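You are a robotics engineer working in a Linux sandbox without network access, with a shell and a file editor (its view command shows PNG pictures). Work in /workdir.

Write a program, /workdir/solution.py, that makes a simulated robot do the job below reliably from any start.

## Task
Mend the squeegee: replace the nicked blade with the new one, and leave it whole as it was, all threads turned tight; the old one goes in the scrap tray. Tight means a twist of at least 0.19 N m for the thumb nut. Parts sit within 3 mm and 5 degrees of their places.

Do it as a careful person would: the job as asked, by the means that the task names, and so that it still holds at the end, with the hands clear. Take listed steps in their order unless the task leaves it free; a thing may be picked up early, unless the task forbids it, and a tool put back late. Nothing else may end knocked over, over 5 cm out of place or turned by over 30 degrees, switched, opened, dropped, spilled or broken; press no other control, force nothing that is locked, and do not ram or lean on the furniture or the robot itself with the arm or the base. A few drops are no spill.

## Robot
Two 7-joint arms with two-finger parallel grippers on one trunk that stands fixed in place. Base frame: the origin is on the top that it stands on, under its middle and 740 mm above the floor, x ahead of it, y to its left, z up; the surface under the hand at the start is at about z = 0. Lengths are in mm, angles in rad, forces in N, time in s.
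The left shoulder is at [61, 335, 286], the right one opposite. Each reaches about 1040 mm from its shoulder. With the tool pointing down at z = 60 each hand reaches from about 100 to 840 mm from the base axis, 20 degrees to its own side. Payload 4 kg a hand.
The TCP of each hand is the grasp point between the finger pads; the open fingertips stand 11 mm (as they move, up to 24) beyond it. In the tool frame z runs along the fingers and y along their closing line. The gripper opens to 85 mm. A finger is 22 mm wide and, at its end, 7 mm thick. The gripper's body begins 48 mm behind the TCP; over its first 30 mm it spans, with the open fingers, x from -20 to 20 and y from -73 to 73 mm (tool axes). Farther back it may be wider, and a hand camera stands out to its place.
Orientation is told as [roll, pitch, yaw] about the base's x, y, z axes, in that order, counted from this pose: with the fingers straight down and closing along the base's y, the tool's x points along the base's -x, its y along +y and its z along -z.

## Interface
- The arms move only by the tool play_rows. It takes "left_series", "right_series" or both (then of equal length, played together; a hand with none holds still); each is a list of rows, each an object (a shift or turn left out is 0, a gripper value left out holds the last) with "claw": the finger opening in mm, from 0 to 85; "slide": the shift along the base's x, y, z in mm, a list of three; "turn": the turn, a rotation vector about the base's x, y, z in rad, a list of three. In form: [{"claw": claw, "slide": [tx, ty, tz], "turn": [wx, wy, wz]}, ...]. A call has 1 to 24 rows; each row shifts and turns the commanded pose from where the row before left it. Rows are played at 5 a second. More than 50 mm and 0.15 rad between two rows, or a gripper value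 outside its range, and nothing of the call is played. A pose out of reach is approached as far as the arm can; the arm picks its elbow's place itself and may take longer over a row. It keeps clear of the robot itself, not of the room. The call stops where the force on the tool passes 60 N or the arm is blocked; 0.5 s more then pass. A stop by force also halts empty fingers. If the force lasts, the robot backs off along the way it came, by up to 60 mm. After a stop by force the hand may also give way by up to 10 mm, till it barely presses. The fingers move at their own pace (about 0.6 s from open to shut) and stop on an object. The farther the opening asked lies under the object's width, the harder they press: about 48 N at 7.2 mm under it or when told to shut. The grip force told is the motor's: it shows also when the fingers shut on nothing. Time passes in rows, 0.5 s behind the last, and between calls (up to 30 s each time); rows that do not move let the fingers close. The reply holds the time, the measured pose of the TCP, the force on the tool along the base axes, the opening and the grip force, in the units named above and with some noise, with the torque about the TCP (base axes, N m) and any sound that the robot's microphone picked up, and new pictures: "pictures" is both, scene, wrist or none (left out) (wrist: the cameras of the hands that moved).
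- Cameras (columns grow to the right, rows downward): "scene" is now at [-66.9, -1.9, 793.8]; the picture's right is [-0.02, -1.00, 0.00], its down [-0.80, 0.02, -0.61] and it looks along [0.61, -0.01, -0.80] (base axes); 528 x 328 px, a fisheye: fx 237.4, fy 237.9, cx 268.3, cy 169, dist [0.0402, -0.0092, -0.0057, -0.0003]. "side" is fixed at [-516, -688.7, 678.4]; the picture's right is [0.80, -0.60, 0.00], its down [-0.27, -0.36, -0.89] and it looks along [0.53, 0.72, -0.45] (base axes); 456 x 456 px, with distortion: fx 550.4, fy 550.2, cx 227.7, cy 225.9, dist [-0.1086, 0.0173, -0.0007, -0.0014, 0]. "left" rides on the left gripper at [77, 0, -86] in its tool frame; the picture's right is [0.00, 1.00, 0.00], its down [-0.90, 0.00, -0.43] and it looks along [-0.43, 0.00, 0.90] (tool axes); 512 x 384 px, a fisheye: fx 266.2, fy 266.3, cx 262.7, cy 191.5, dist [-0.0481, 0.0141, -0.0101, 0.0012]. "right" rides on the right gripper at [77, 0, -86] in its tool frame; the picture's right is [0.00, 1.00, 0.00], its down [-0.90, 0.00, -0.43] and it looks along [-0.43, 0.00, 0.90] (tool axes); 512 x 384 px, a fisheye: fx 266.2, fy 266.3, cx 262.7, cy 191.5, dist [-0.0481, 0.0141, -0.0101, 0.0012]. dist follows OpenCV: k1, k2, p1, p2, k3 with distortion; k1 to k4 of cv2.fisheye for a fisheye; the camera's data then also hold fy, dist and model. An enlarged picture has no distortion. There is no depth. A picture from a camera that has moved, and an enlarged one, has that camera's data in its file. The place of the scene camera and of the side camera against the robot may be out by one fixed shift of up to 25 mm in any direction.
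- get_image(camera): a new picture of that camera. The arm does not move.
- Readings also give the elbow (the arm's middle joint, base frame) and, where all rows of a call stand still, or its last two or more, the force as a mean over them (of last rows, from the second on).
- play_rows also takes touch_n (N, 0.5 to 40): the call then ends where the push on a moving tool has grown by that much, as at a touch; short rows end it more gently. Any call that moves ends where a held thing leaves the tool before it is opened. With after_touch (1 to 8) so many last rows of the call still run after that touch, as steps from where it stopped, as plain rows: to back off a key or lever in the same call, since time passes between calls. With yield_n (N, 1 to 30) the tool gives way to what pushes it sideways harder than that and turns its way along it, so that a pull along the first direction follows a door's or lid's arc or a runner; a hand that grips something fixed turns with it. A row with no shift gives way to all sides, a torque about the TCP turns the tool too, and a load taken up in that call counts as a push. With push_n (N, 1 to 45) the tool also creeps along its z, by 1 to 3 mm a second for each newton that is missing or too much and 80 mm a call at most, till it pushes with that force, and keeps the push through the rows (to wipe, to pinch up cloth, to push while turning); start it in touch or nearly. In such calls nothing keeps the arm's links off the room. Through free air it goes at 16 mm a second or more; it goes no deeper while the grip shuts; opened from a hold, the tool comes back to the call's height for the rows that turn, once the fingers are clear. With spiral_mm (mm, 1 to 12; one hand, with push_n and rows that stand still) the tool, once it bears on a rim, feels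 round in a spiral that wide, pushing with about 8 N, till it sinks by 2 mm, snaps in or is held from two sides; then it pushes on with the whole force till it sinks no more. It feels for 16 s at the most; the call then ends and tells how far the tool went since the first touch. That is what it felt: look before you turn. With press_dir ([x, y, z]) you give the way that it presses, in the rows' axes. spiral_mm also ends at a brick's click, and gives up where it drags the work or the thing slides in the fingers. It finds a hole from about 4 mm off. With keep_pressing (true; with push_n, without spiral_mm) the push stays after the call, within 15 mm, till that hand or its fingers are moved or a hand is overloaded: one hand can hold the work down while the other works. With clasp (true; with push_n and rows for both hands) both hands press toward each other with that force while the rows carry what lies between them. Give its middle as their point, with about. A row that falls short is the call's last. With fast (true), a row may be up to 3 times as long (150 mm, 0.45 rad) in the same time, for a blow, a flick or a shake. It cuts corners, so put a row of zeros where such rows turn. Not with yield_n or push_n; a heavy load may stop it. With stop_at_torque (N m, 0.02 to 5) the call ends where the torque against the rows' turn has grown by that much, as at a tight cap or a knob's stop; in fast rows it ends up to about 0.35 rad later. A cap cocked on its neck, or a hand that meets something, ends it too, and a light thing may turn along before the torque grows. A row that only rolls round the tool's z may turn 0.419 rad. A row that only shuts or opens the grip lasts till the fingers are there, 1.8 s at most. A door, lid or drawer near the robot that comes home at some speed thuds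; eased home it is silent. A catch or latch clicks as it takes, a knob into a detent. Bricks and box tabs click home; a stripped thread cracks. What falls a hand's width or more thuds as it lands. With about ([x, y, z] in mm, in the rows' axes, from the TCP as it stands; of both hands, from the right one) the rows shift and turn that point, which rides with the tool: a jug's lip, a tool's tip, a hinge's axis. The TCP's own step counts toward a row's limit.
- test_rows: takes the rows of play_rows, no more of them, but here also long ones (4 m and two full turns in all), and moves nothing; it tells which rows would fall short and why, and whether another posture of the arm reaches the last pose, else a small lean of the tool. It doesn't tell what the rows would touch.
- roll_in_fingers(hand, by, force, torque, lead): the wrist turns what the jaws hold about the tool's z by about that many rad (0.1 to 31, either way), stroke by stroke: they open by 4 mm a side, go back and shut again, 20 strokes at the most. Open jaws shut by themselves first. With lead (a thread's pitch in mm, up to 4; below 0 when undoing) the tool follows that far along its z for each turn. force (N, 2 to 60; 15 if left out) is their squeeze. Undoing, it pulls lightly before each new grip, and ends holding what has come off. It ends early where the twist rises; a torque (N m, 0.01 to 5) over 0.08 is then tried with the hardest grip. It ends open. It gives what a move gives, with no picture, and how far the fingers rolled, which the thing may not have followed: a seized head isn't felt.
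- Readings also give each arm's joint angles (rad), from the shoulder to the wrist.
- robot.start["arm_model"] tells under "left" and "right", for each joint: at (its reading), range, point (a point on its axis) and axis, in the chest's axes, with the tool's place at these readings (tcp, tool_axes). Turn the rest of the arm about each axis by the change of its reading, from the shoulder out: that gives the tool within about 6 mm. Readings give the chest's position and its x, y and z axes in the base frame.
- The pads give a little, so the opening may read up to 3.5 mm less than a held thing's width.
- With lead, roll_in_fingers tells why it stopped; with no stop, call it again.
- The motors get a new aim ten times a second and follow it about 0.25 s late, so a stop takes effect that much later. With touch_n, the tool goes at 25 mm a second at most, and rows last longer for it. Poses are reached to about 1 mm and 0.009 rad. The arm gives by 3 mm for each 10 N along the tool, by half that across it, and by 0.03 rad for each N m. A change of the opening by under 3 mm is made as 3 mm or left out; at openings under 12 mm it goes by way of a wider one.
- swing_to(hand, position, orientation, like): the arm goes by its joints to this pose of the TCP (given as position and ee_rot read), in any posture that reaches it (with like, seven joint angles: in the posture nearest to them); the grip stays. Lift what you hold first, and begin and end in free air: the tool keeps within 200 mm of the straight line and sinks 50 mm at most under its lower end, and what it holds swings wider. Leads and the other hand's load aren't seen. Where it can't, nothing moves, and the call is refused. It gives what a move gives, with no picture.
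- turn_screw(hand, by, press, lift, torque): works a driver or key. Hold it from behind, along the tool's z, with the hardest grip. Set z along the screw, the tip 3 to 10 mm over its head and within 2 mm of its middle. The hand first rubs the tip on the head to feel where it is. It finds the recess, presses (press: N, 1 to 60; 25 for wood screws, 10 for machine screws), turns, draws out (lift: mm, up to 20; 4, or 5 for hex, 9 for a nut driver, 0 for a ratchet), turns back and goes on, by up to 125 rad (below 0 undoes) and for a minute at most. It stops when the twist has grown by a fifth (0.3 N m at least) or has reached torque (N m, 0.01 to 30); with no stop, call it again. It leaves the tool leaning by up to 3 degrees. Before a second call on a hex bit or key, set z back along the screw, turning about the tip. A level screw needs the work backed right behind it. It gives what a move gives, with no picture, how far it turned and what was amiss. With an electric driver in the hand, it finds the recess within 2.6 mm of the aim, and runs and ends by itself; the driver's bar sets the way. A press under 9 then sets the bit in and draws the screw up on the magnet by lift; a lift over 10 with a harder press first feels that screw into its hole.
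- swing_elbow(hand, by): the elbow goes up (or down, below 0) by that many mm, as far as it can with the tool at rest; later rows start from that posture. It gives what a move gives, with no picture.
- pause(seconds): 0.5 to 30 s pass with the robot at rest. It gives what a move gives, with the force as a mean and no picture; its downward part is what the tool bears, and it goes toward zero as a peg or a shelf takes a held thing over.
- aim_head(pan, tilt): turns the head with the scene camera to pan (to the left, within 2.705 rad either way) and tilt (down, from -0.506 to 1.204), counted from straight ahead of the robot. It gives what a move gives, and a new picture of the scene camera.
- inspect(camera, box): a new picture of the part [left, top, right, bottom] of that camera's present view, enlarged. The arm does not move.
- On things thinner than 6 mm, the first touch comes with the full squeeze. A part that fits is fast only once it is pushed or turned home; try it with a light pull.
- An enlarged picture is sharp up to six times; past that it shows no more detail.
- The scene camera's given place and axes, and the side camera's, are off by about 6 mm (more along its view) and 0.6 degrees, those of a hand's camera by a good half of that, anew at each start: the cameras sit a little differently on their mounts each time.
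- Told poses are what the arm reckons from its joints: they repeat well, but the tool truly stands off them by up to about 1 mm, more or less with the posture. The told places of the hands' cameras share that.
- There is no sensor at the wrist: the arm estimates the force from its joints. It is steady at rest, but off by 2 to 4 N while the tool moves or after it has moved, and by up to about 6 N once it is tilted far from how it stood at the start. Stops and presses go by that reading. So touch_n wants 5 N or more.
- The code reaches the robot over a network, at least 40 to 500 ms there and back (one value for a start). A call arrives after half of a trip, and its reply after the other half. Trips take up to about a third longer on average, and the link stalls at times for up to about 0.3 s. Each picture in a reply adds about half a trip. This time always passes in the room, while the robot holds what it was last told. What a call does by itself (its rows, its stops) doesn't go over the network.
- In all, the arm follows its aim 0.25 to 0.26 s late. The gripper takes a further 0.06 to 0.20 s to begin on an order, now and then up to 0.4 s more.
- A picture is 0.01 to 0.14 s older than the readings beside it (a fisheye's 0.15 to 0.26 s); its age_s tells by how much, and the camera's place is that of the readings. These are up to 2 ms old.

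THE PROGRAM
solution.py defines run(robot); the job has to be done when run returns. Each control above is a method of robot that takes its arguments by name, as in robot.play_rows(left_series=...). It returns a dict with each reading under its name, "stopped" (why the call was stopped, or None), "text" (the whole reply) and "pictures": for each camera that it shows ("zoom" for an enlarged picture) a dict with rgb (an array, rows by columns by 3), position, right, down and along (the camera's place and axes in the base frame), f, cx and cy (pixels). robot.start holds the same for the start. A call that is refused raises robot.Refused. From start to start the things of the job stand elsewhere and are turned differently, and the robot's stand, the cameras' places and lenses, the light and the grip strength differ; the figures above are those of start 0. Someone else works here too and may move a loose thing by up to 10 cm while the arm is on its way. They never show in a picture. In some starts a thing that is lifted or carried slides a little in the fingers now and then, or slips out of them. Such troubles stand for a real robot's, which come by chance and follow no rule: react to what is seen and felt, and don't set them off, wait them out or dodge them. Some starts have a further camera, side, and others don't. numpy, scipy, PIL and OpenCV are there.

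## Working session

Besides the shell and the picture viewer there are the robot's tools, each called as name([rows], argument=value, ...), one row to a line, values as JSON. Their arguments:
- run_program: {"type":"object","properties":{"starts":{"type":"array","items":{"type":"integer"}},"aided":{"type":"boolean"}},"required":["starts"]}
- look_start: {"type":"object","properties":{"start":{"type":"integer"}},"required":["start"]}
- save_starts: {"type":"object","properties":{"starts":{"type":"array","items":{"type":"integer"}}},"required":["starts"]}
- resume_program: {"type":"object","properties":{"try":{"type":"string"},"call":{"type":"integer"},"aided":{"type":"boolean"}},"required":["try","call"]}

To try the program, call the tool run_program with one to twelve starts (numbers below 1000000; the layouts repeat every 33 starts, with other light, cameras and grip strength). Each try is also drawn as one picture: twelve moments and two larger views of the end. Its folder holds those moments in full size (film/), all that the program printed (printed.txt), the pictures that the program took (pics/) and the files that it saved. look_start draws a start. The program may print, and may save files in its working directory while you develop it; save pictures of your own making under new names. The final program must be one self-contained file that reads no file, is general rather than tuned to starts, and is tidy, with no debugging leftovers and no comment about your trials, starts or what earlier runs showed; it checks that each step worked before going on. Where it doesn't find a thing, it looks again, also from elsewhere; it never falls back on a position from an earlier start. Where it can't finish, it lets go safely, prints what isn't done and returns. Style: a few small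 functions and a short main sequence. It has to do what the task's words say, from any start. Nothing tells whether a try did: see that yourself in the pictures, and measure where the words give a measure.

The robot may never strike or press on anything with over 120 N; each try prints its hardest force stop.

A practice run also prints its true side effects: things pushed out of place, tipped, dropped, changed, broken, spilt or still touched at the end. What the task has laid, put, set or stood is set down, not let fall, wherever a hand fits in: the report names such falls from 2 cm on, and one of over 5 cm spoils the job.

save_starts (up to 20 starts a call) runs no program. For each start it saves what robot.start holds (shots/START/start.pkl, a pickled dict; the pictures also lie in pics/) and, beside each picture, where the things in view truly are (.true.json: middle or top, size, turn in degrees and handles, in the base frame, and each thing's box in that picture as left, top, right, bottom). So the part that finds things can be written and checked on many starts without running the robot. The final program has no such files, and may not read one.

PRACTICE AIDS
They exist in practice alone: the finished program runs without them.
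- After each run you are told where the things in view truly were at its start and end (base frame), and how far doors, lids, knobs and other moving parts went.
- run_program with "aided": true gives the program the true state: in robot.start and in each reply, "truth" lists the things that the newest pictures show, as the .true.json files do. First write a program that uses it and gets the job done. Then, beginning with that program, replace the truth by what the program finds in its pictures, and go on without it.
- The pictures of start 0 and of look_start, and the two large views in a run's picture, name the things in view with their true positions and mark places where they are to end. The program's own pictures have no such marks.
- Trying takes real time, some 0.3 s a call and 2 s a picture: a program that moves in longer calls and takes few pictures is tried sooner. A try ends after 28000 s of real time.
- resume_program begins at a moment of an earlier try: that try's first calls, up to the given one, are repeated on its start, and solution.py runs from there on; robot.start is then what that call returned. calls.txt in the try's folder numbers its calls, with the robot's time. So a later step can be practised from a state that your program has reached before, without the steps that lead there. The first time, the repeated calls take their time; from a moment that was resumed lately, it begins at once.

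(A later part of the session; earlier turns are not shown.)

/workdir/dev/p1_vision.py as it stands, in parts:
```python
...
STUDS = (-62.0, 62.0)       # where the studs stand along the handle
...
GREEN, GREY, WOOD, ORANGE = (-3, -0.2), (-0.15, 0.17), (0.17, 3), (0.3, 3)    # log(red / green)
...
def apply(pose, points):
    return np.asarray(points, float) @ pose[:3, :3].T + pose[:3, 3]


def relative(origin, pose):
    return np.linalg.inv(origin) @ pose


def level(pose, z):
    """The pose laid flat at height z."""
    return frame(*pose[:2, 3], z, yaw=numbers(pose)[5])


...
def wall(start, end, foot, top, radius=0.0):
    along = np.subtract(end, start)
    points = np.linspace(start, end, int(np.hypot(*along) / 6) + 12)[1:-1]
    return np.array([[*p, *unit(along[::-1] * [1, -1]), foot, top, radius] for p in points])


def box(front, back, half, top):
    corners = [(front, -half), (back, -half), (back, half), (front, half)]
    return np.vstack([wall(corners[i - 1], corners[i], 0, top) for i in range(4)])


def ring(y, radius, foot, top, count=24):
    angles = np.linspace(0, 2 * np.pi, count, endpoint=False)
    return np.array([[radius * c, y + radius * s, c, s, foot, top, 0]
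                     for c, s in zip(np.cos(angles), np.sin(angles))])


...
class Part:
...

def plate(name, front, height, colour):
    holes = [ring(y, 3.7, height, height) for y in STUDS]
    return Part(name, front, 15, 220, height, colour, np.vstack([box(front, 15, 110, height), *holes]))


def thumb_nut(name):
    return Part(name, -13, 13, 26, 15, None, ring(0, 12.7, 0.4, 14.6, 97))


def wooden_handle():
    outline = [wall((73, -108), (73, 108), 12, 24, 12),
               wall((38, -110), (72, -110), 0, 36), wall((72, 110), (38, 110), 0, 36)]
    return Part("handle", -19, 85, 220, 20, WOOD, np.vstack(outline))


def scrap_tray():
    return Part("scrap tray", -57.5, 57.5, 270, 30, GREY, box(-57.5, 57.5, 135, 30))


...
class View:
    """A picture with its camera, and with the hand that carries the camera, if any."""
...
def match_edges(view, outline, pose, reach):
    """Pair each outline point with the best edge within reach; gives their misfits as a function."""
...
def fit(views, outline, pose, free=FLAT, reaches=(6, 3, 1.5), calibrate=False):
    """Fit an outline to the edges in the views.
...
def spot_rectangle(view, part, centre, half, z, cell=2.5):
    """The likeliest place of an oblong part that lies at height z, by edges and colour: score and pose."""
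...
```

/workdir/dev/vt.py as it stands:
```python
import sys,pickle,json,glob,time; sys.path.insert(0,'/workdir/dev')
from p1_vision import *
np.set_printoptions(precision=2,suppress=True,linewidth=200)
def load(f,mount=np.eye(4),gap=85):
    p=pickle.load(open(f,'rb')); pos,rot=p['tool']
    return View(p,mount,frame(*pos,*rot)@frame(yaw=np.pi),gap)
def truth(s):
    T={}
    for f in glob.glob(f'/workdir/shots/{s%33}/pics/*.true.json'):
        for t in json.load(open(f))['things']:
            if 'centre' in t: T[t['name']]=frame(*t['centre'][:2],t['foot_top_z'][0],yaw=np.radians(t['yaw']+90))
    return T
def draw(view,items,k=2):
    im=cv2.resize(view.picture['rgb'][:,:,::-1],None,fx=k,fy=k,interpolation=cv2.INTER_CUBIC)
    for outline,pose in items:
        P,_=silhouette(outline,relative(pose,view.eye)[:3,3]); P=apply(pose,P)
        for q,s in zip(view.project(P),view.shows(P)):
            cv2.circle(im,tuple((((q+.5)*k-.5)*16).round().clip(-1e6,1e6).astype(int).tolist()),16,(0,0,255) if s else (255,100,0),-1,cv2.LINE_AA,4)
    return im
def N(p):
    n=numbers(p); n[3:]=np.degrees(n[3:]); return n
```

View /workdir/v/cal7.png

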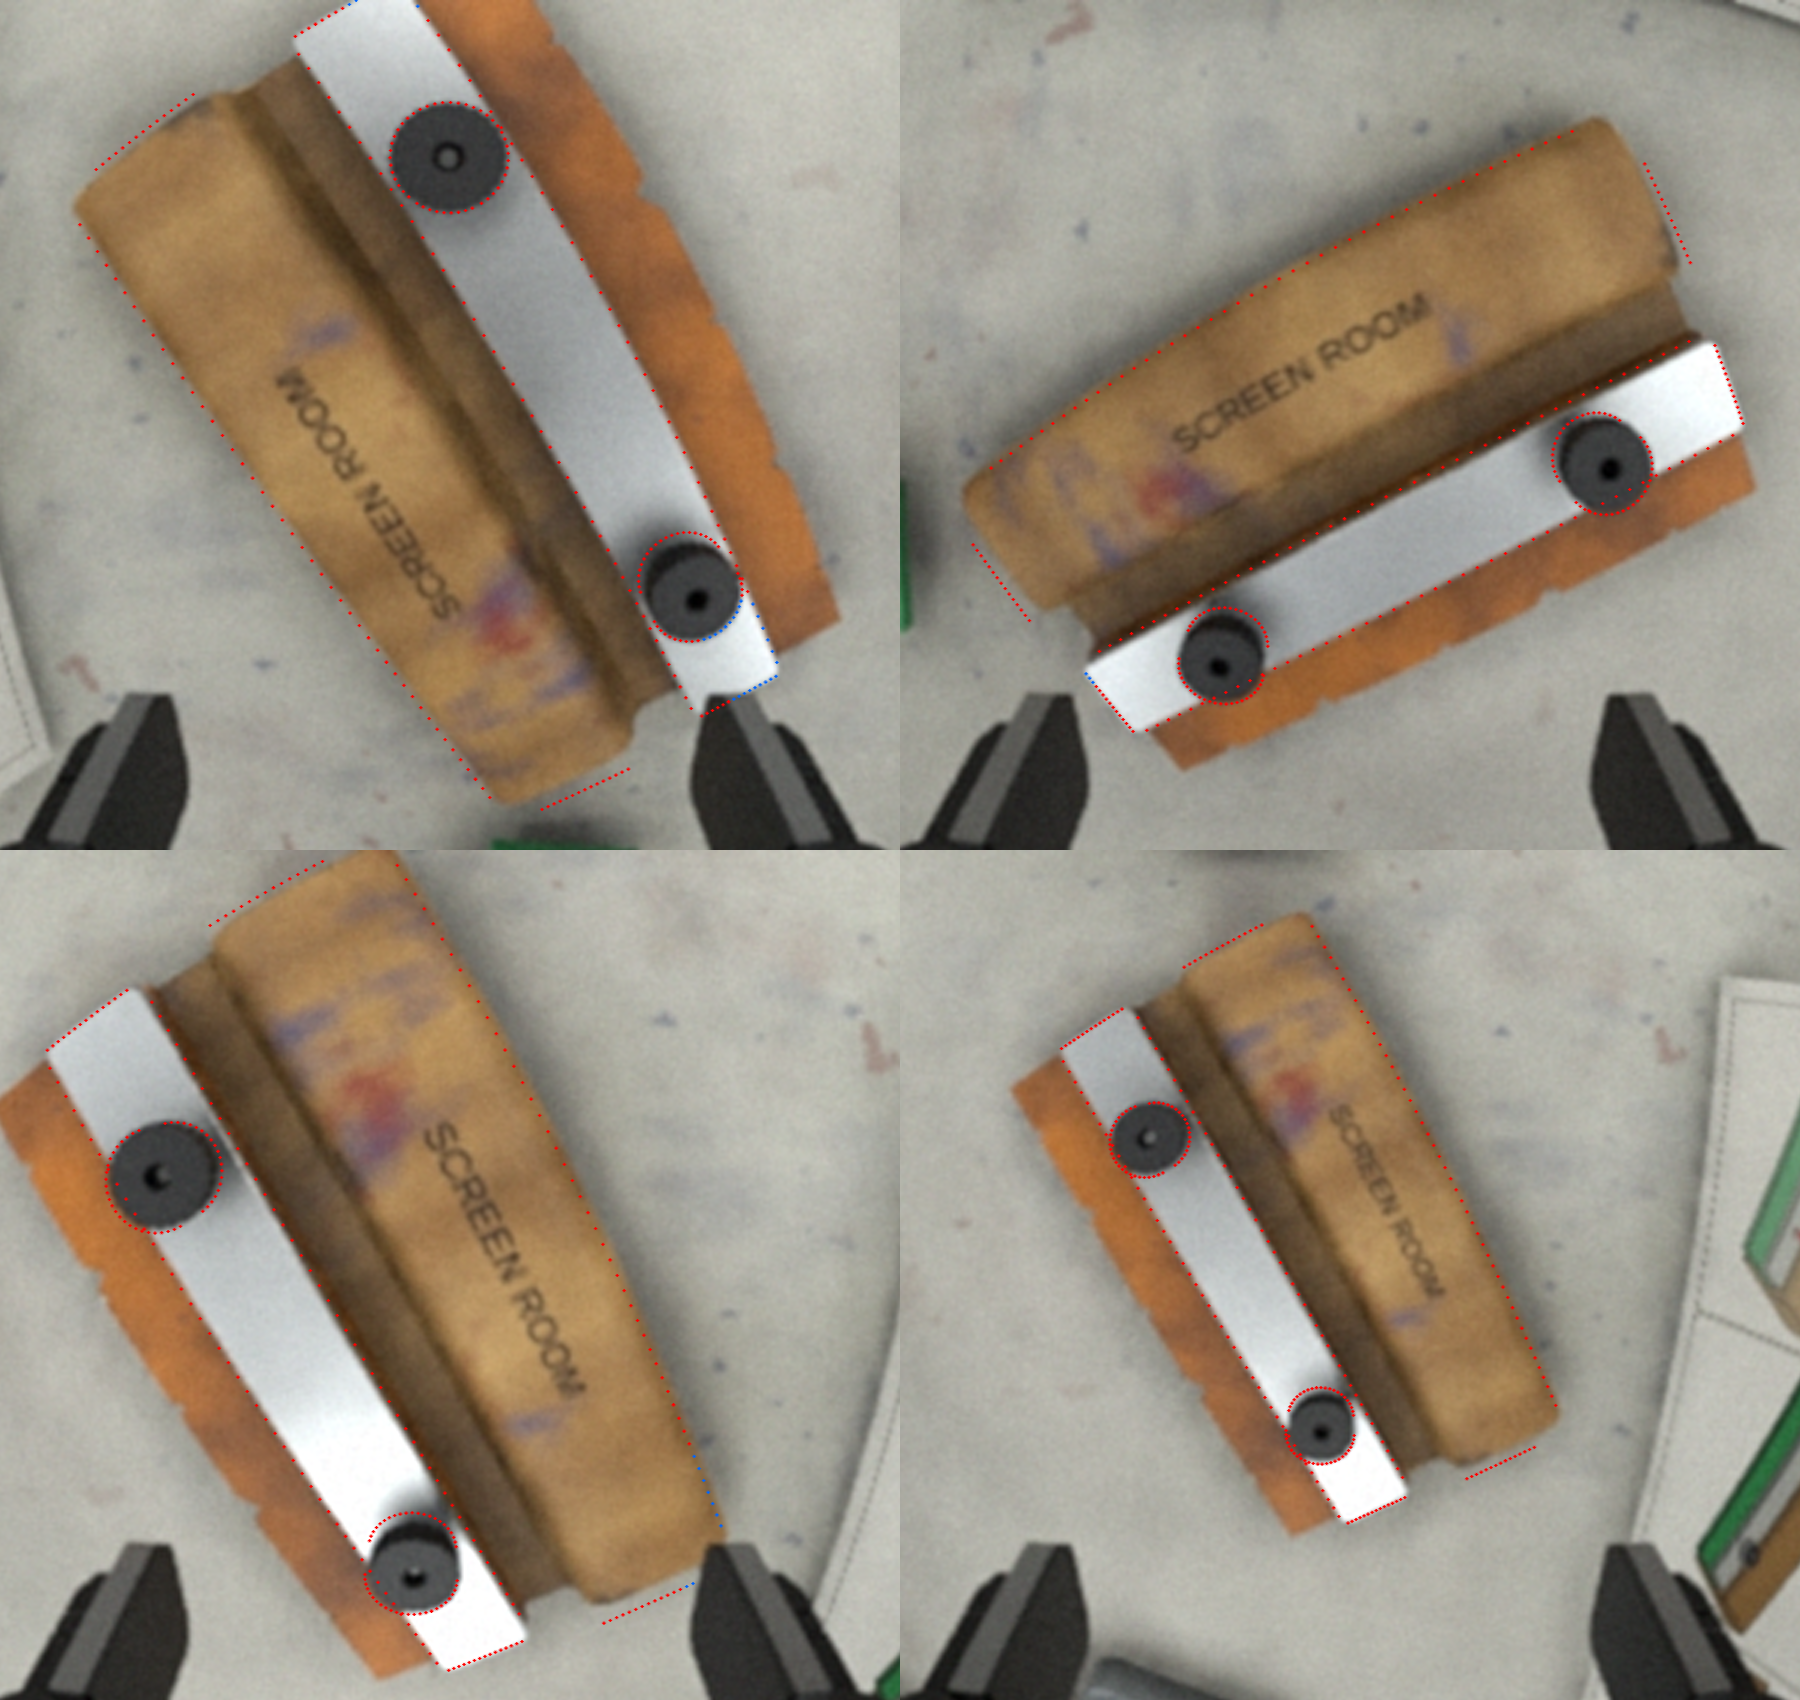

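```bash
cd /workdir; cat > /tmp/t2.py <<'E'
import sys; sys.path.insert(0,'dev')
from vt import *
def res(V,ol,p,reach=2.5):
    e=np.concatenate([match_edges(v,ol,p,reach)(p,np.eye(4)) for v in V]); return e
def sc(V,ol,p): e=res(V,ol,p); return np.exp(-(e/.4)**2).mean().round(2)
bar=box(-15,15,110,8)
for s in (18,51,7):
    T=truth(s)
    nuts=np.vstack([ring(y,12.7,14,22.6,47) for y in STUDS])
    V=[load(f'runs/012_start{s}/c{k}{x}.pkl') for k in range(4) for x in ('','_0','_1')]
    p,q,m=fit(V,np.vstack([bar,nuts]),T['clamp bar'],reaches=(8,5,3,1.5,1),calibrate=True); print(s,q,N(m))
    print('foot',[(f,sc(V,np.vstack([ring(y,12.7,8+f,22.6,97) for y in STUDS]),p)) for f in (3,4,5,6,7)])
    print('top',[(f,sc(V,np.vstack([ring(y,12.7,13.5,8+f,97) for y in STUDS]),p)) for f in (13.5,14,14.5,15,15.5)])
    print('r',[(f,sc(V,np.vstack([ring(y,f,13.5,22.6,97) for y in STUDS]),p)) for f in (12.3,12.5,12.7,12.9)])
    h=level(p,0); R=V[::3]
    for v in R: print(apply(np.linalg.inv(h),v.eye[:3,3]),[np.median(res([v],o,h,5)).round(2) for o in (wall((73,-100),(73,100),12,24,12),wall((42,-110),(68,-110),0,36),wall((68,110),(42,110),0,36))],
        'bar',[np.median(res([v],o,p,2)).round(2) for o in (wall((15,-100),(15,100),0,8),wall((-15,100),(-15,-100),0,8),wall((-12,-110),(12,-110),0,8),wall((12,110),(-12,110),0,8))])
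E
python3 /tmp/t2.py | sed 's/np.float64//g'; python3 - <<'E'
import cv2
a=cv2.imread('/workdir/runs/004_start1/r2z.png')[280:450,110:400]
cv2.imwrite('/workdir/v/a.png',cv2.resize(a,None,fx=4,fy=4,interpolation=cv2.INTER_CUBIC))
E
```

```text
18 0.6844816484224082 [ 7.85  2.62  2.25 -0.05 -3.77  7.69]
foot [(3, (0.48)), (4, (0.51)), (5, (0.55)), (6, (0.55)), (7, (0.5))]
top [(13.5, (0.48)), (14, (0.51)), (14.5, (0.55)), (15, (0.56)), (15.5, (0.54))]
r [(12.3, (0.41)), (12.5, (0.5)), (12.7, (0.56)), (12.9, (0.54))]
[ 47.83 -52.15 216.01] [(-0.15), (nan), (4.42)] bar [(1.0), (0.4), (-0.13), (0.47)]
[ 94.2    8.07 237.16] [(-1.05), (2.75), (2.22)] bar [(1.75), (0.3), (nan), (0.1)]
[ 30.18  52.84 215.18] [(0.45), (4.32), (1.65)] bar [(0.75), (0.2), (0.2), (nan)]
[ 30.36  52.57 306.19] [(0.35), (3.37), (0.73)] bar [(0.85), (-0.05), (0.43), (0.0)]
51 0.7610729881472239 [-5.55 -2.27  0.08  0.15  2.29 -4.42]
foot [(3, (0.49)), (4, (0.52)), (5, (0.57)), (6, (0.57)), (7, (0.53))]
top [(13.5, (0.51)), (14, (0.54)), (14.5, (0.57)), (15, (0.59)), (15.5, (0.57))]
r [(12.3, (0.42)), (12.5, (0.53)), (12.7, (0.58)), (12.9, (0.56))]
[ 49.41 -58.64 215.85] [(-0.45), (1.32), (4.25)] bar [(0.7), (0.4), (0.03), (0.27)]
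[100.18  10.21 237.18] [(-1.15), (3.37), (2.17)] bar [(1.75), (0.4), (0.42), (-0.03)]
[ 29.17  57.32 215.94] [(0.7), (4.35), (1.37)] bar [(0.85), (0.1), (0.22), (0.3)]
[ 29.55  57.64 306.35] [(0.45), (3.27), (0.72)] bar [(0.65), (0.05), (0.4), (-0.05)]
7 0.7527508090614887 [11.75  2.01 -3.53 -0.31 -4.53  9.25]
foot [(3, (0.5)), (4, (0.56)), (5, (0.6)), (6, (0.61)), (7, (0.55))]
top [(13.5, (0.53)), (14, (0.57)), (14.5, (0.6)), (15, (0.61)), (15.5, (0.57))]
r [(12.3, (0.46)), (12.5, (0.56)), (12.7, (0.61)), (12.9, (0.56))]
[  9.5  -49.28 220.23] [(0.7), (1.2), (4.4)] bar [(-0.05), (0.0), (-0.43), (0.98)]
[ 89.67 -29.32 240.47] [(-1.0), (1.97), (3.1)] bar [(1.6), (0.25), (0.07), (0.05)]
[ 66.63  50.65 220.32] [(-0.55), (4.3), (1.32)] bar [(1.6), (-0.05), (0.23), (-0.18)]
[ 65.81  50.72 309.82] [(-0.4), (3.2), (0.57)] bar [(0.9), (-0.0), (0.3), (-0.3)]
numpy/_core/fromnumeric.py:3860: RuntimeWarning: Mean of empty slice.
  return _methods._mean(a, axis=axis, dtype=dtype,
numpy/_core/_methods.py:144: RuntimeWarning: invalid value encountered in scalar divide
  ret = ret.dtype.type(ret / rcount)
```

View /workdir/v/a.png

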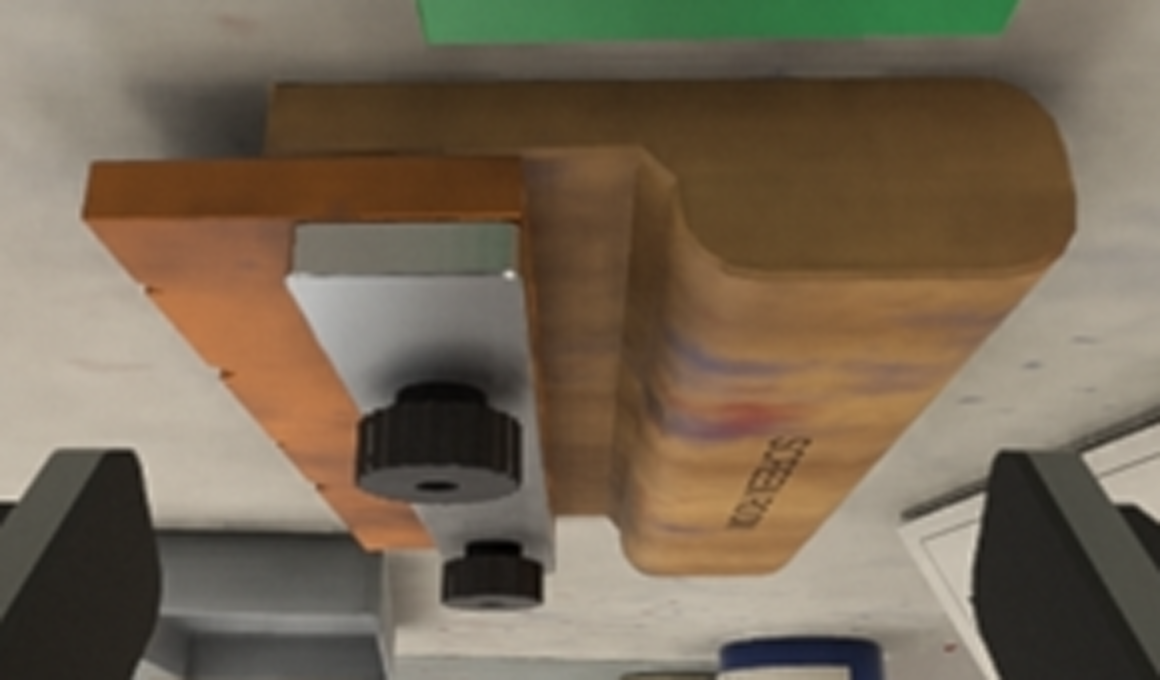

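```bash
cd /workdir; python3 - <<'E'
s=open('dev/p1_vision.py').read()
s=s.replace('''def box(front, back, half, top):''','''def box(front, back, half, foot, top):''').replace("corners[i], 0, top)","corners[i], foot, top)")
s=s.replace('''def plate(name, front, height, colour):
    holes = [ring(y, 3.7, height, height) for y in STUDS]
    return Part(name, front, 15, 220, height, colour, np.vstack([box(front, 15, 110, height), *holes]))''','''def plate(name, front, height, colour):
    foot = height if colour == GREY else 0     # bright metal mirrors its ground: only its top edges show
    holes = [ring(y, 3.7, height, height) for y in STUDS]
    return Part(name, front, 15, 220, height, colour, np.vstack([box(front, 15, 110, foot, height), *holes]))''')
s=s.replace("ring(0, 12.7, 0.4, 14.6, 97)","ring(0, 12.7, 5.6, 14.8, 97)")
s=s.replace('''wall((73, -108), (73, 108), 12, 24, 12),
               wall((38, -110), (72, -110), 0, 36), wall((72, 110), (38, 110), 0, 36)]''','''wall((69.7, -108), (69.7, 108), 15.5, 15.5, 15.5),
               wall((42, -110), (72, -110), 0, 31), wall((72, 110), (42, 110), 0, 31)]''')
s=s.replace("box(-57.5, 57.5, 135, 30)","box(-57.5, 57.5, 135, 30, 30)")
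open('dev/p1_vision.py','w').write(s)
E
cat > /tmp/t3.py <<'E'
import sys; sys.path.insert(0,'dev')
from vt import *
parts=[(plate('clamp bar',-15,8,GREY),21),(plate('new blade',-41,9,GREEN),12),(scrap_tray(),0),(Part('squeegee handle',-41,85,220,24,WOOD,None),0)]
for s in range(33):
    T=truth(s); v=View(pickle.load(open(f'shots/{s}/start.pkl','rb'))['pictures']['scene']); t=time.time()
    print(s,end=' ')
    for p,z in parts:
        sc,pose=spot_rectangle(v,p,(280,0),720,z,4)
        d=N(relative(T[p.name],pose@p.middle)); d[5]=(d[5]+90)%180-90
        print('| %s %.2f %4.0f %4.0f %3.0f'%(p.name[:5],sc,d[0],d[1],d[5]),end=' ')
    print(round(time.time()-t,1))
E
python3 /tmp/t3.py
```

```text
0 | clamp 0.75   14  -12   0 | new b 0.32   20    4   0 | scrap 0.70   15   -9   1 | squee 0.51   -2  -11   0 5.1
1 | clamp 0.76   -9    7   1 | new b 0.73  -13   10   0 | scrap 0.68  -12    4   0 | squee 0.51  -22    7   1 5.1
2 | clamp 0.69   -4  -12  -1 | new b 0.70   -8  -11   1 | scrap 0.61  -13  -13   3 | squee 0.54  -16  -13   1 4.9
3 | clamp 0.66    9   10   0 | new b 0.70    8    6  -1 | scrap 0.59   11   13   0 | squee 0.53   -4   10   0 4.9
4 | clamp 0.76   11   -9  -1 | new b 0.75   -7   -6  -1 | scrap 0.70  -12    0   0 | squee 0.49   -5   -9   1 5.1
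5 | clamp 0.80    4   21   0 | new b 0.18  550 -276 -39 | scrap 0.70    8   13   0 | squee 0.55   -9   17   0 5.0
6 | clamp 0.77    8   15   0 | new b 0.62   11   12  -1 | scrap 0.67    8    3   3 | squee 0.54   -6   15   0 5.1
7 | clamp 0.81    1   -6   1 | new b 0.72   -1   -3   1 | scrap 0.57    9   -7   2 | squee 0.50  -15   -2   0 4.9
8 | clamp 0.61  632  247 -66 | new b 0.72   -8   -1   0 | scrap 0.68   -5   -6   2 | squee 0.50  -13   -6   0 5.0
9 | clamp 0.75   10   27  -1 | new b 0.72    9   21  -1 | scrap 0.77  -24   -9   0 | squee 0.49 -598  -81 -85 5.1
10 | clamp 0.61   10   -3  -1 | new b 0.69   16    3   0 | scrap 0.65    9    4  -1 | squee 0.56    1   -3  -1 5.1
11 | clamp 0.74    9   -7   1 | new b 0.76    5   -7  -1 | scrap 0.74   16   -4   2 | squee 0.51   -4   -7   1 5.1
12 | clamp 0.72   -4   -6   1 | new b 0.75   -4   -7   0 | scrap 0.64   -2   -6   1 | squee 0.53  -14   -9  -1 4.9
13 | clamp 0.75   33  -10   0 | new b 0.73   28  -11   1 | scrap 0.68   35  -19  -1 | squee 0.48   20  -10  -1 5.1
14 | clamp 0.74   -0    0   1 | new b 0.25    1    6   1 | scrap 0.67   -5   -4  -1 | squee 0.51  -13    1   1 5.0
15 | clamp 0.75    0   30   0 | new b 0.76   13   33  -1 | scrap 0.72    9   29   1 | squee 0.52  -12   31   0 4.8
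16 | clamp 0.76  -19   10   1 | new b 0.74  -10  -25   0 | scrap 0.71   -2  -20   0 | squee 0.52  -32   10  -1 5.0
17 | clamp 0.74   14    3   0 | new b 0.76   -1   -2  -1 | scrap 0.65   14   -5   2 | squee 0.51   -3    3   0 5.1
18 | clamp 0.79   24    3  -2 | new b 0.69   23    7  -1 | scrap 0.65    7   -3  -1 | squee 0.45    8    3  -2 5.2
19 | clamp 0.73  -10   -3   0 | new b 0.78   -9  -14   0 | scrap 0.54 -306  751  -1 | squee 0.53  -23   -6   0 5.1
20 | clamp 0.76   17   -4   0 | new b 0.71   12   -6  -2 | scrap 0.74   19   -0   1 | squee 0.54    4   -8   0 4.8
21 | clamp 0.74   13   -2  -1 | new b 0.74   11    6  -1 | scrap 0.66   12    4   1 | squee 0.47   -2   -2   1 4.8
22 | clamp 0.78   12    8  -1 | new b 0.75   10    0   0 | scrap 0.71    7    9   1 | squee 0.46   -5    8  -1 5.1
23 | clamp 0.76    5   20   1 | new b 0.74    1   21   1 | scrap 0.68    1   20   0 | squee 0.52   -9   20   1 5.0
24 | clamp 0.74    4    1   0 | new b 0.75    5   -0   0 | scrap 0.51    5   12   4 | squee 0.53  -13    2   0 4.9
25 | clamp 0.76   -2   -2  -2 | new b 0.77   -6    7   0 | scrap 0.69   -7    2   2 | squee 0.52  -15   -3   0 5.0
26 | clamp 0.84   12    4   0 | new b 0.73    5   11  -1 | scrap 0.68   -3    6   1 | squee 0.50   -1    4   0 5.0
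27 | clamp 0.79   -2   11   0 | new b 0.74   -8    4  -1 | scrap 0.65  -12    4   1 | squee 0.50  -16   10   0 4.9
28 | clamp 0.75   -6   -2   0 | new b 0.74   -3   -9   0 | scrap 0.70   13    0   1 | squee 0.50  -24   -6   0 5.1
29 | clamp 0.68  -10    6  -1 | new b 0.78   -9   14   1 | scrap 0.68   -9   12   2 | squee 0.51  -22    5  -1 5.1
30 | clamp 0.81   -5   -3  -1 | new b 0.69   -9   12  -2 | scrap 0.70  -10   -6   0 | squee 0.51  -19   -8  -1 5.0
31 | clamp 0.71   -2   14   1 | new b 0.77    7   16   0 | scrap 0.69   -1   11   0 | squee 0.47  684 -292  87 5.0
32 | clamp 0.69    6   13  -1 | new b 0.72   -6   15   0 | scrap 0.70   -5   16   1 | squee 0.51 -504  276  73 5.1
```

```bash
cd /workdir && cat dev/p1_vision.py
```

```text
"""Mend a screen-printing squeegee: swap its nicked blade for the new one.

Lengths are in mm and angles in rad; a pose is a 4 x 4 matrix in the base frame.
A part's frame lies in its underside, midway between its two holes, with y along
its length and x toward the back of the handle. A hand's frame lies at the TCP,
with z up toward the wrist, y along the closing line and x toward its camera.
"""
from dataclasses import dataclass

import cv2
import numpy as np
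from scipy.optimize import least_squares
from scipy.spatial.transform import Rotation

STUDS = (-62.0, 62.0)       # where the studs stand along the handle
STUD_TOP = 37.3
LEDGE, BAR_SEAT, NUT_SEAT = 12.0, 21.0, 29.0    # undersides of the mounted parts
THREAD = 5.6                # engaged length; the pitch is 1 mm
REST_TOP, TRAY_FLOOR = 12.0, 4.0
GREEN, GREY, WOOD, ORANGE = (-3, -0.2), (-0.15, 0.17), (0.17, 3), (0.3, 3)    # log(red / green)
FLAT, LOOSE = (1, 1, 0, 0, 0, 1), (1, 1, 1, 1, 1, 1)    # the freedoms of a fitted pose


class Trouble(Exception):
    """A step did not work out."""


# ---------------------------------------------------------------- geometry

def frame(x=0.0, y=0.0, z=0.0, roll=0.0, pitch=0.0, yaw=0.0):
    pose = np.eye(4)
    pose[:3, :3] = Rotation.from_euler("xyz", [roll, pitch, yaw]).as_matrix()
    pose[:3, 3] = x, y, z
    return pose


def wrap(angle):
    return (angle + np.pi) % (2 * np.pi) - np.pi


def numbers(pose, near_yaw=0.0):
    """x, y, z, roll, pitch and yaw of a pose, with the yaw unwound toward near_yaw."""
    roll, pitch, yaw = Rotation.from_matrix(pose[:3, :3]).as_euler("xyz")
    return np.array([*pose[:3, 3], roll, pitch, near_yaw + wrap(yaw - near_yaw)])


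def apply(pose, points):
    return np.asarray(points, float) @ pose[:3, :3].T + pose[:3, 3]


def relative(origin, pose):
    return np.linalg.inv(origin) @ pose


def level(pose, z):
    """The pose laid flat at height z."""
    return frame(*pose[:2, 3], z, yaw=numbers(pose)[5])


def unit(vectors):
    return vectors / (np.linalg.norm(vectors, axis=-1, keepdims=True) + 1e-12)


# ---------------------------------------------------------------- the parts
# An outline samples upright walls: x, y, outward normal, foot z, top z, edge radius.

def wall(start, end, foot, top, radius=0.0):
    along = np.subtract(end, start)
    points = np.linspace(start, end, int(np.hypot(*along) / 6) + 12)[1:-1]
    return np.array([[*p, *unit(along[::-1] * [1, -1]), foot, top, radius] for p in points])


def box(front, back, half, foot, top):
    corners = [(front, -half), (back, -half), (back, half), (front, half)]
    return np.vstack([wall(corners[i - 1], corners[i], foot, top) for i in range(4)])


def ring(y, radius, foot, top, count=24):
    angles = np.linspace(0, 2 * np.pi, count, endpoint=False)
    return np.array([[radius * c, y + radius * s, c, s, foot, top, 0]
                     for c, s in zip(np.cos(angles), np.sin(angles))])


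@dataclass(eq=False)
class Part:
    name: str
    front: float
    back: float
    length: float
    height: float
    colour: tuple
    outline: np.ndarray
    pose: np.ndarray = None

    @property
    def width(self):
        return self.back - self.front

    @property
    def middle(self):
        return frame((self.front + self.back) / 2)


def plate(name, front, height, colour):
    foot = height if colour == GREY else 0     # bright metal mirrors its ground: only its top edges show
    holes = [ring(y, 3.7, height, height) for y in STUDS]
    return Part(name, front, 15, 220, height, colour, np.vstack([box(front, 15, 110, foot, height), *holes]))


def thumb_nut(name):
    return Part(name, -13, 13, 26, 15, None, ring(0, 12.7, 5.6, 14.8, 97))


def wooden_handle():
    outline = [wall((69.7, -108), (69.7, 108), 15.5, 15.5, 15.5),
               wall((42, -110), (72, -110), 0, 31), wall((72, 110), (42, 110), 0, 31)]
    return Part("handle", -19, 85, 220, 20, WOOD, np.vstack(outline))


def scrap_tray():
    return Part("scrap tray", -57.5, 57.5, 270, 30, GREY, box(-57.5, 57.5, 135, 30, 30))


# ---------------------------------------------------------------- seeing

class View:
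    """A picture with its camera, and with the hand that carries the camera, if any."""

    def __init__(self, picture, mount=np.eye(4), hand=None, gap=0.0):
        self.picture, self.hand, self.gap = picture, hand, gap
        self.eye = np.eye(4)
        self.eye[:3] = np.column_stack([picture[k] for k in ("right", "down", "along", "position")])
        self.eye = self.eye @ mount
        self.fisheye = picture.get("model") == "fisheye"
        smooth = cv2.GaussianBlur(np.float32(picture["rgb"]), (0, 0), 0.7 if self.fisheye else 1.2)
        self.image = np.log(smooth + 20)

    def project(self, points, remount=np.eye(4)):
        camera = self.picture
        x, y, z = np.moveaxis(apply(np.linalg.inv(self.eye @ remount), points), -1, 0)
        scale = 1 / np.maximum(z, 1)
        if self.fisheye:
            off_axis = np.hypot(x, y) + 1e-9
            angle = np.arctan2(off_axis, z).clip(max=1.5)
            scale = angle * np.polyval([*camera["dist"][::-1], 1], angle ** 2) / off_axis
        return np.stack([camera["cx"] + camera["f"] * x * scale,
                         camera["cy"] + camera.get("fy", camera["f"]) * y * scale], -1)

    def shows(self, points):
        """Which points lie in the picture and are not hidden by the gripper."""
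        pixels = self.project(points)
        shown = ((pixels > 2) & (pixels < np.array(self.image.shape[1::-1]) - 3)).all(-1)
        shown &= unit(points - self.eye[:3, 3]) @ self.eye[:3, 2] > 0.5
        if self.hand is None:
            return shown
        eye = relative(self.hand, self.eye)[:3, 3]
        rays = apply(np.linalg.inv(self.hand), points) - eye
        for face in (12, -12):
            share = (face - eye[0]) / np.minimum(rays[..., 0], -1e-6)
            y, z = abs(eye[1] + share * rays[..., 1]), eye[2] + share * rays[..., 2]
            finger = (y > self.gap / 2 - 1) & (z > -25) & ((y < self.gap / 2 + 14) | (z > 5))
            shown &= ~((share < 1) & (finger | (z > 44)))
        return shown

    def sample(self, pixels):
        return cv2.remap(self.image, np.float32(pixels), None, cv2.INTER_LINEAR,
                         borderMode=cv2.BORDER_REPLICATE)

    def from_above(self, centre, half, z, cell):
        """The plane at height z as a map (axis 0 is x): its points, colours and what of it is shown."""
        steps = np.arange(-(half // cell), half // cell + 1) * cell
        points = np.stack(np.meshgrid(centre[0] + steps, centre[1] + steps, z, indexing="ij"), -1)[:, :, 0]
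        return points, self.sample(self.project(points)), self.shows(points)


def silhouette(outline, eye):
    """Where the walls end as seen from eye: the points, their tangents and their outward ways."""
    normals = np.c_[outline[:, 2:4], np.zeros(len(outline))]
    facing = ((eye[:2] - outline[:, :2]) * outline[:, 2:4]).sum(1) > outline[:, 6]
    points = np.c_[outline[:, :2], np.where(facing, outline[:, 4], outline[:, 5])]
    tangents = np.cross([0, 0, 1], normals)
    outward = unit(np.cross(tangents, eye - points))
    return points + outward * outline[:, 6:], outward


def match_edges(view, outline, pose, reach):
    """Pair each outline point with the best edge within reach; gives their misfits as a function."""
    points, outward = silhouette(outline, relative(pose, view.eye)[:3, 3])
    shown = view.shows(apply(pose, points))
    if not shown.any():
        return lambda pose, remount: np.zeros(0)
    points, outward = points[shown], outward[shown]
    offsets = np.arange(-reach, reach + 0.01, 0.05)
    profiles = view.sample(view.project(apply(pose, points[:, None] + outward[:, None] * offsets[:, None])))
    slopes = np.gradient(cv2.GaussianBlur(np.exp(profiles), (9, 1), 2), 0.05, axis=1)
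    strength = np.linalg.norm(slopes - 0.5 * slopes.mean(-1, keepdims=True), axis=-1)
    peaks = strength >= cv2.dilate(strength, np.ones((1, 3)))
    best = (strength * peaks * np.exp(-(offsets / reach) ** 2)).argmax(1)
    to_camera = relative(view.eye, pose)
    rays = unit(apply(to_camera, points + outward * offsets[best, None]))
    across = outward @ to_camera[:3, :3].T
    across = unit(across - rays * (across * rays).sum(1, keepdims=True))
    return lambda pose, remount: (apply(relative(view.eye @ remount, pose), points) * across).sum(1)


def fit(views, outline, pose, free=FLAT, reaches=(6, 3, 1.5), calibrate=False):
    """Fit an outline to the edges in the views.

    Gives the pose, the share of the outline that lies on edges and, with calibrate,
    the correction of the camera's mount.
    """
    scale = np.tile([1, 1, 1, 0.01, 0.01, 0.01], 2) * np.r_[free, [calibrate] * 6]
    mount = np.eye(4)
    for reach in (*reaches, 2.0):
        misfits = [match_edges(view, outline, pose, reach) for view in views]

        def residuals(change):
            shift, remount = frame(*(change * scale)[:6]), frame(*(change * scale)[6:])
            return np.concatenate([*(misfit(pose @ shift, remount) for misfit in misfits), change / 20])

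        if reach == 2.0:
            break
        change = least_squares(residuals, np.zeros(12), loss="cauchy", f_scale=reach / 5, xtol=1e-3).x * scale
        pose, mount = pose @ frame(*change[:6]), mount @ frame(*change[6:])
        for view in views:
            view.eye = view.eye @ frame(*change[6:])
    errors = abs(residuals(np.zeros(12))[:-12])
    pixel = np.linalg.norm(views[0].eye[:3, 3] - pose[:3, 3]) / views[0].picture["f"]
    return pose, (errors < max(0.5, 0.7 * pixel)).sum() / max(len(errors), len(outline) / 3), mount


def tint(image, colour):
    redness = image[..., 0] - image[..., 1]
    return (redness > colour[0]) & (redness < colour[1])


def spot_rectangle(view, part, centre, half, z, cell=2.5):
    """The likeliest place of an oblong part that lies at height z, by edges and colour: score and pose."""
    points, image, shown = view.from_above(centre, half, z + part.height, cell)
    shown = cv2.erode(np.uint8(shown), np.ones((3, 3)))
    slopes = np.stack(np.gradient(image, axis=(0, 1)), -1) * shown[..., None, None]
    tinted = np.float32(tint(image, part.colour) * shown)
    wide, long, mid = round(part.width / 2 / cell), round(part.length / 2 / cell), len(image) // 2
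    best = (0.0, None)
    for yaw in np.radians(np.arange(-90, 90, 2.0)):
        axes = frame(yaw=yaw)[:2, :2]
        across, along = np.moveaxis(np.linalg.norm(slopes @ np.float32(axes), axis=2), -1, 0)
        turn = cv2.getRotationMatrix2D((mid, mid), -np.degrees(yaw), 1)
        layers = cv2.warpAffine(cv2.merge([across - along, along - across, tinted]), turn, tinted.shape)
        edges = layers[..., :2].clip(0)
        edges = cv2.dilate(edges / (edges + 0.06), np.ones((2, 2)))
        sides, ends = cv2.blur(edges[..., 0], (2 * long, 1)), cv2.blur(edges[..., 1], (1, 2 * wide))
        score = np.roll(sides, wide, 0) * np.roll(sides, -wide, 0)
        score *= (np.roll(ends, long, 1) + np.roll(ends, -long, 1)) / 2
        score = np.cbrt(score) * cv2.blur(layers[..., 2], (2 * long - 1, 2 * wide - 1))
        if score.max() > best[0]:
            offset = (np.array(np.unravel_index(score.argmax(), score.shape)) - mid) * cell
            best = (score.max(), frame(*centre[:2], z, yaw=yaw) @ frame(*offset) @ np.linalg.inv(part.middle))
    return best
```

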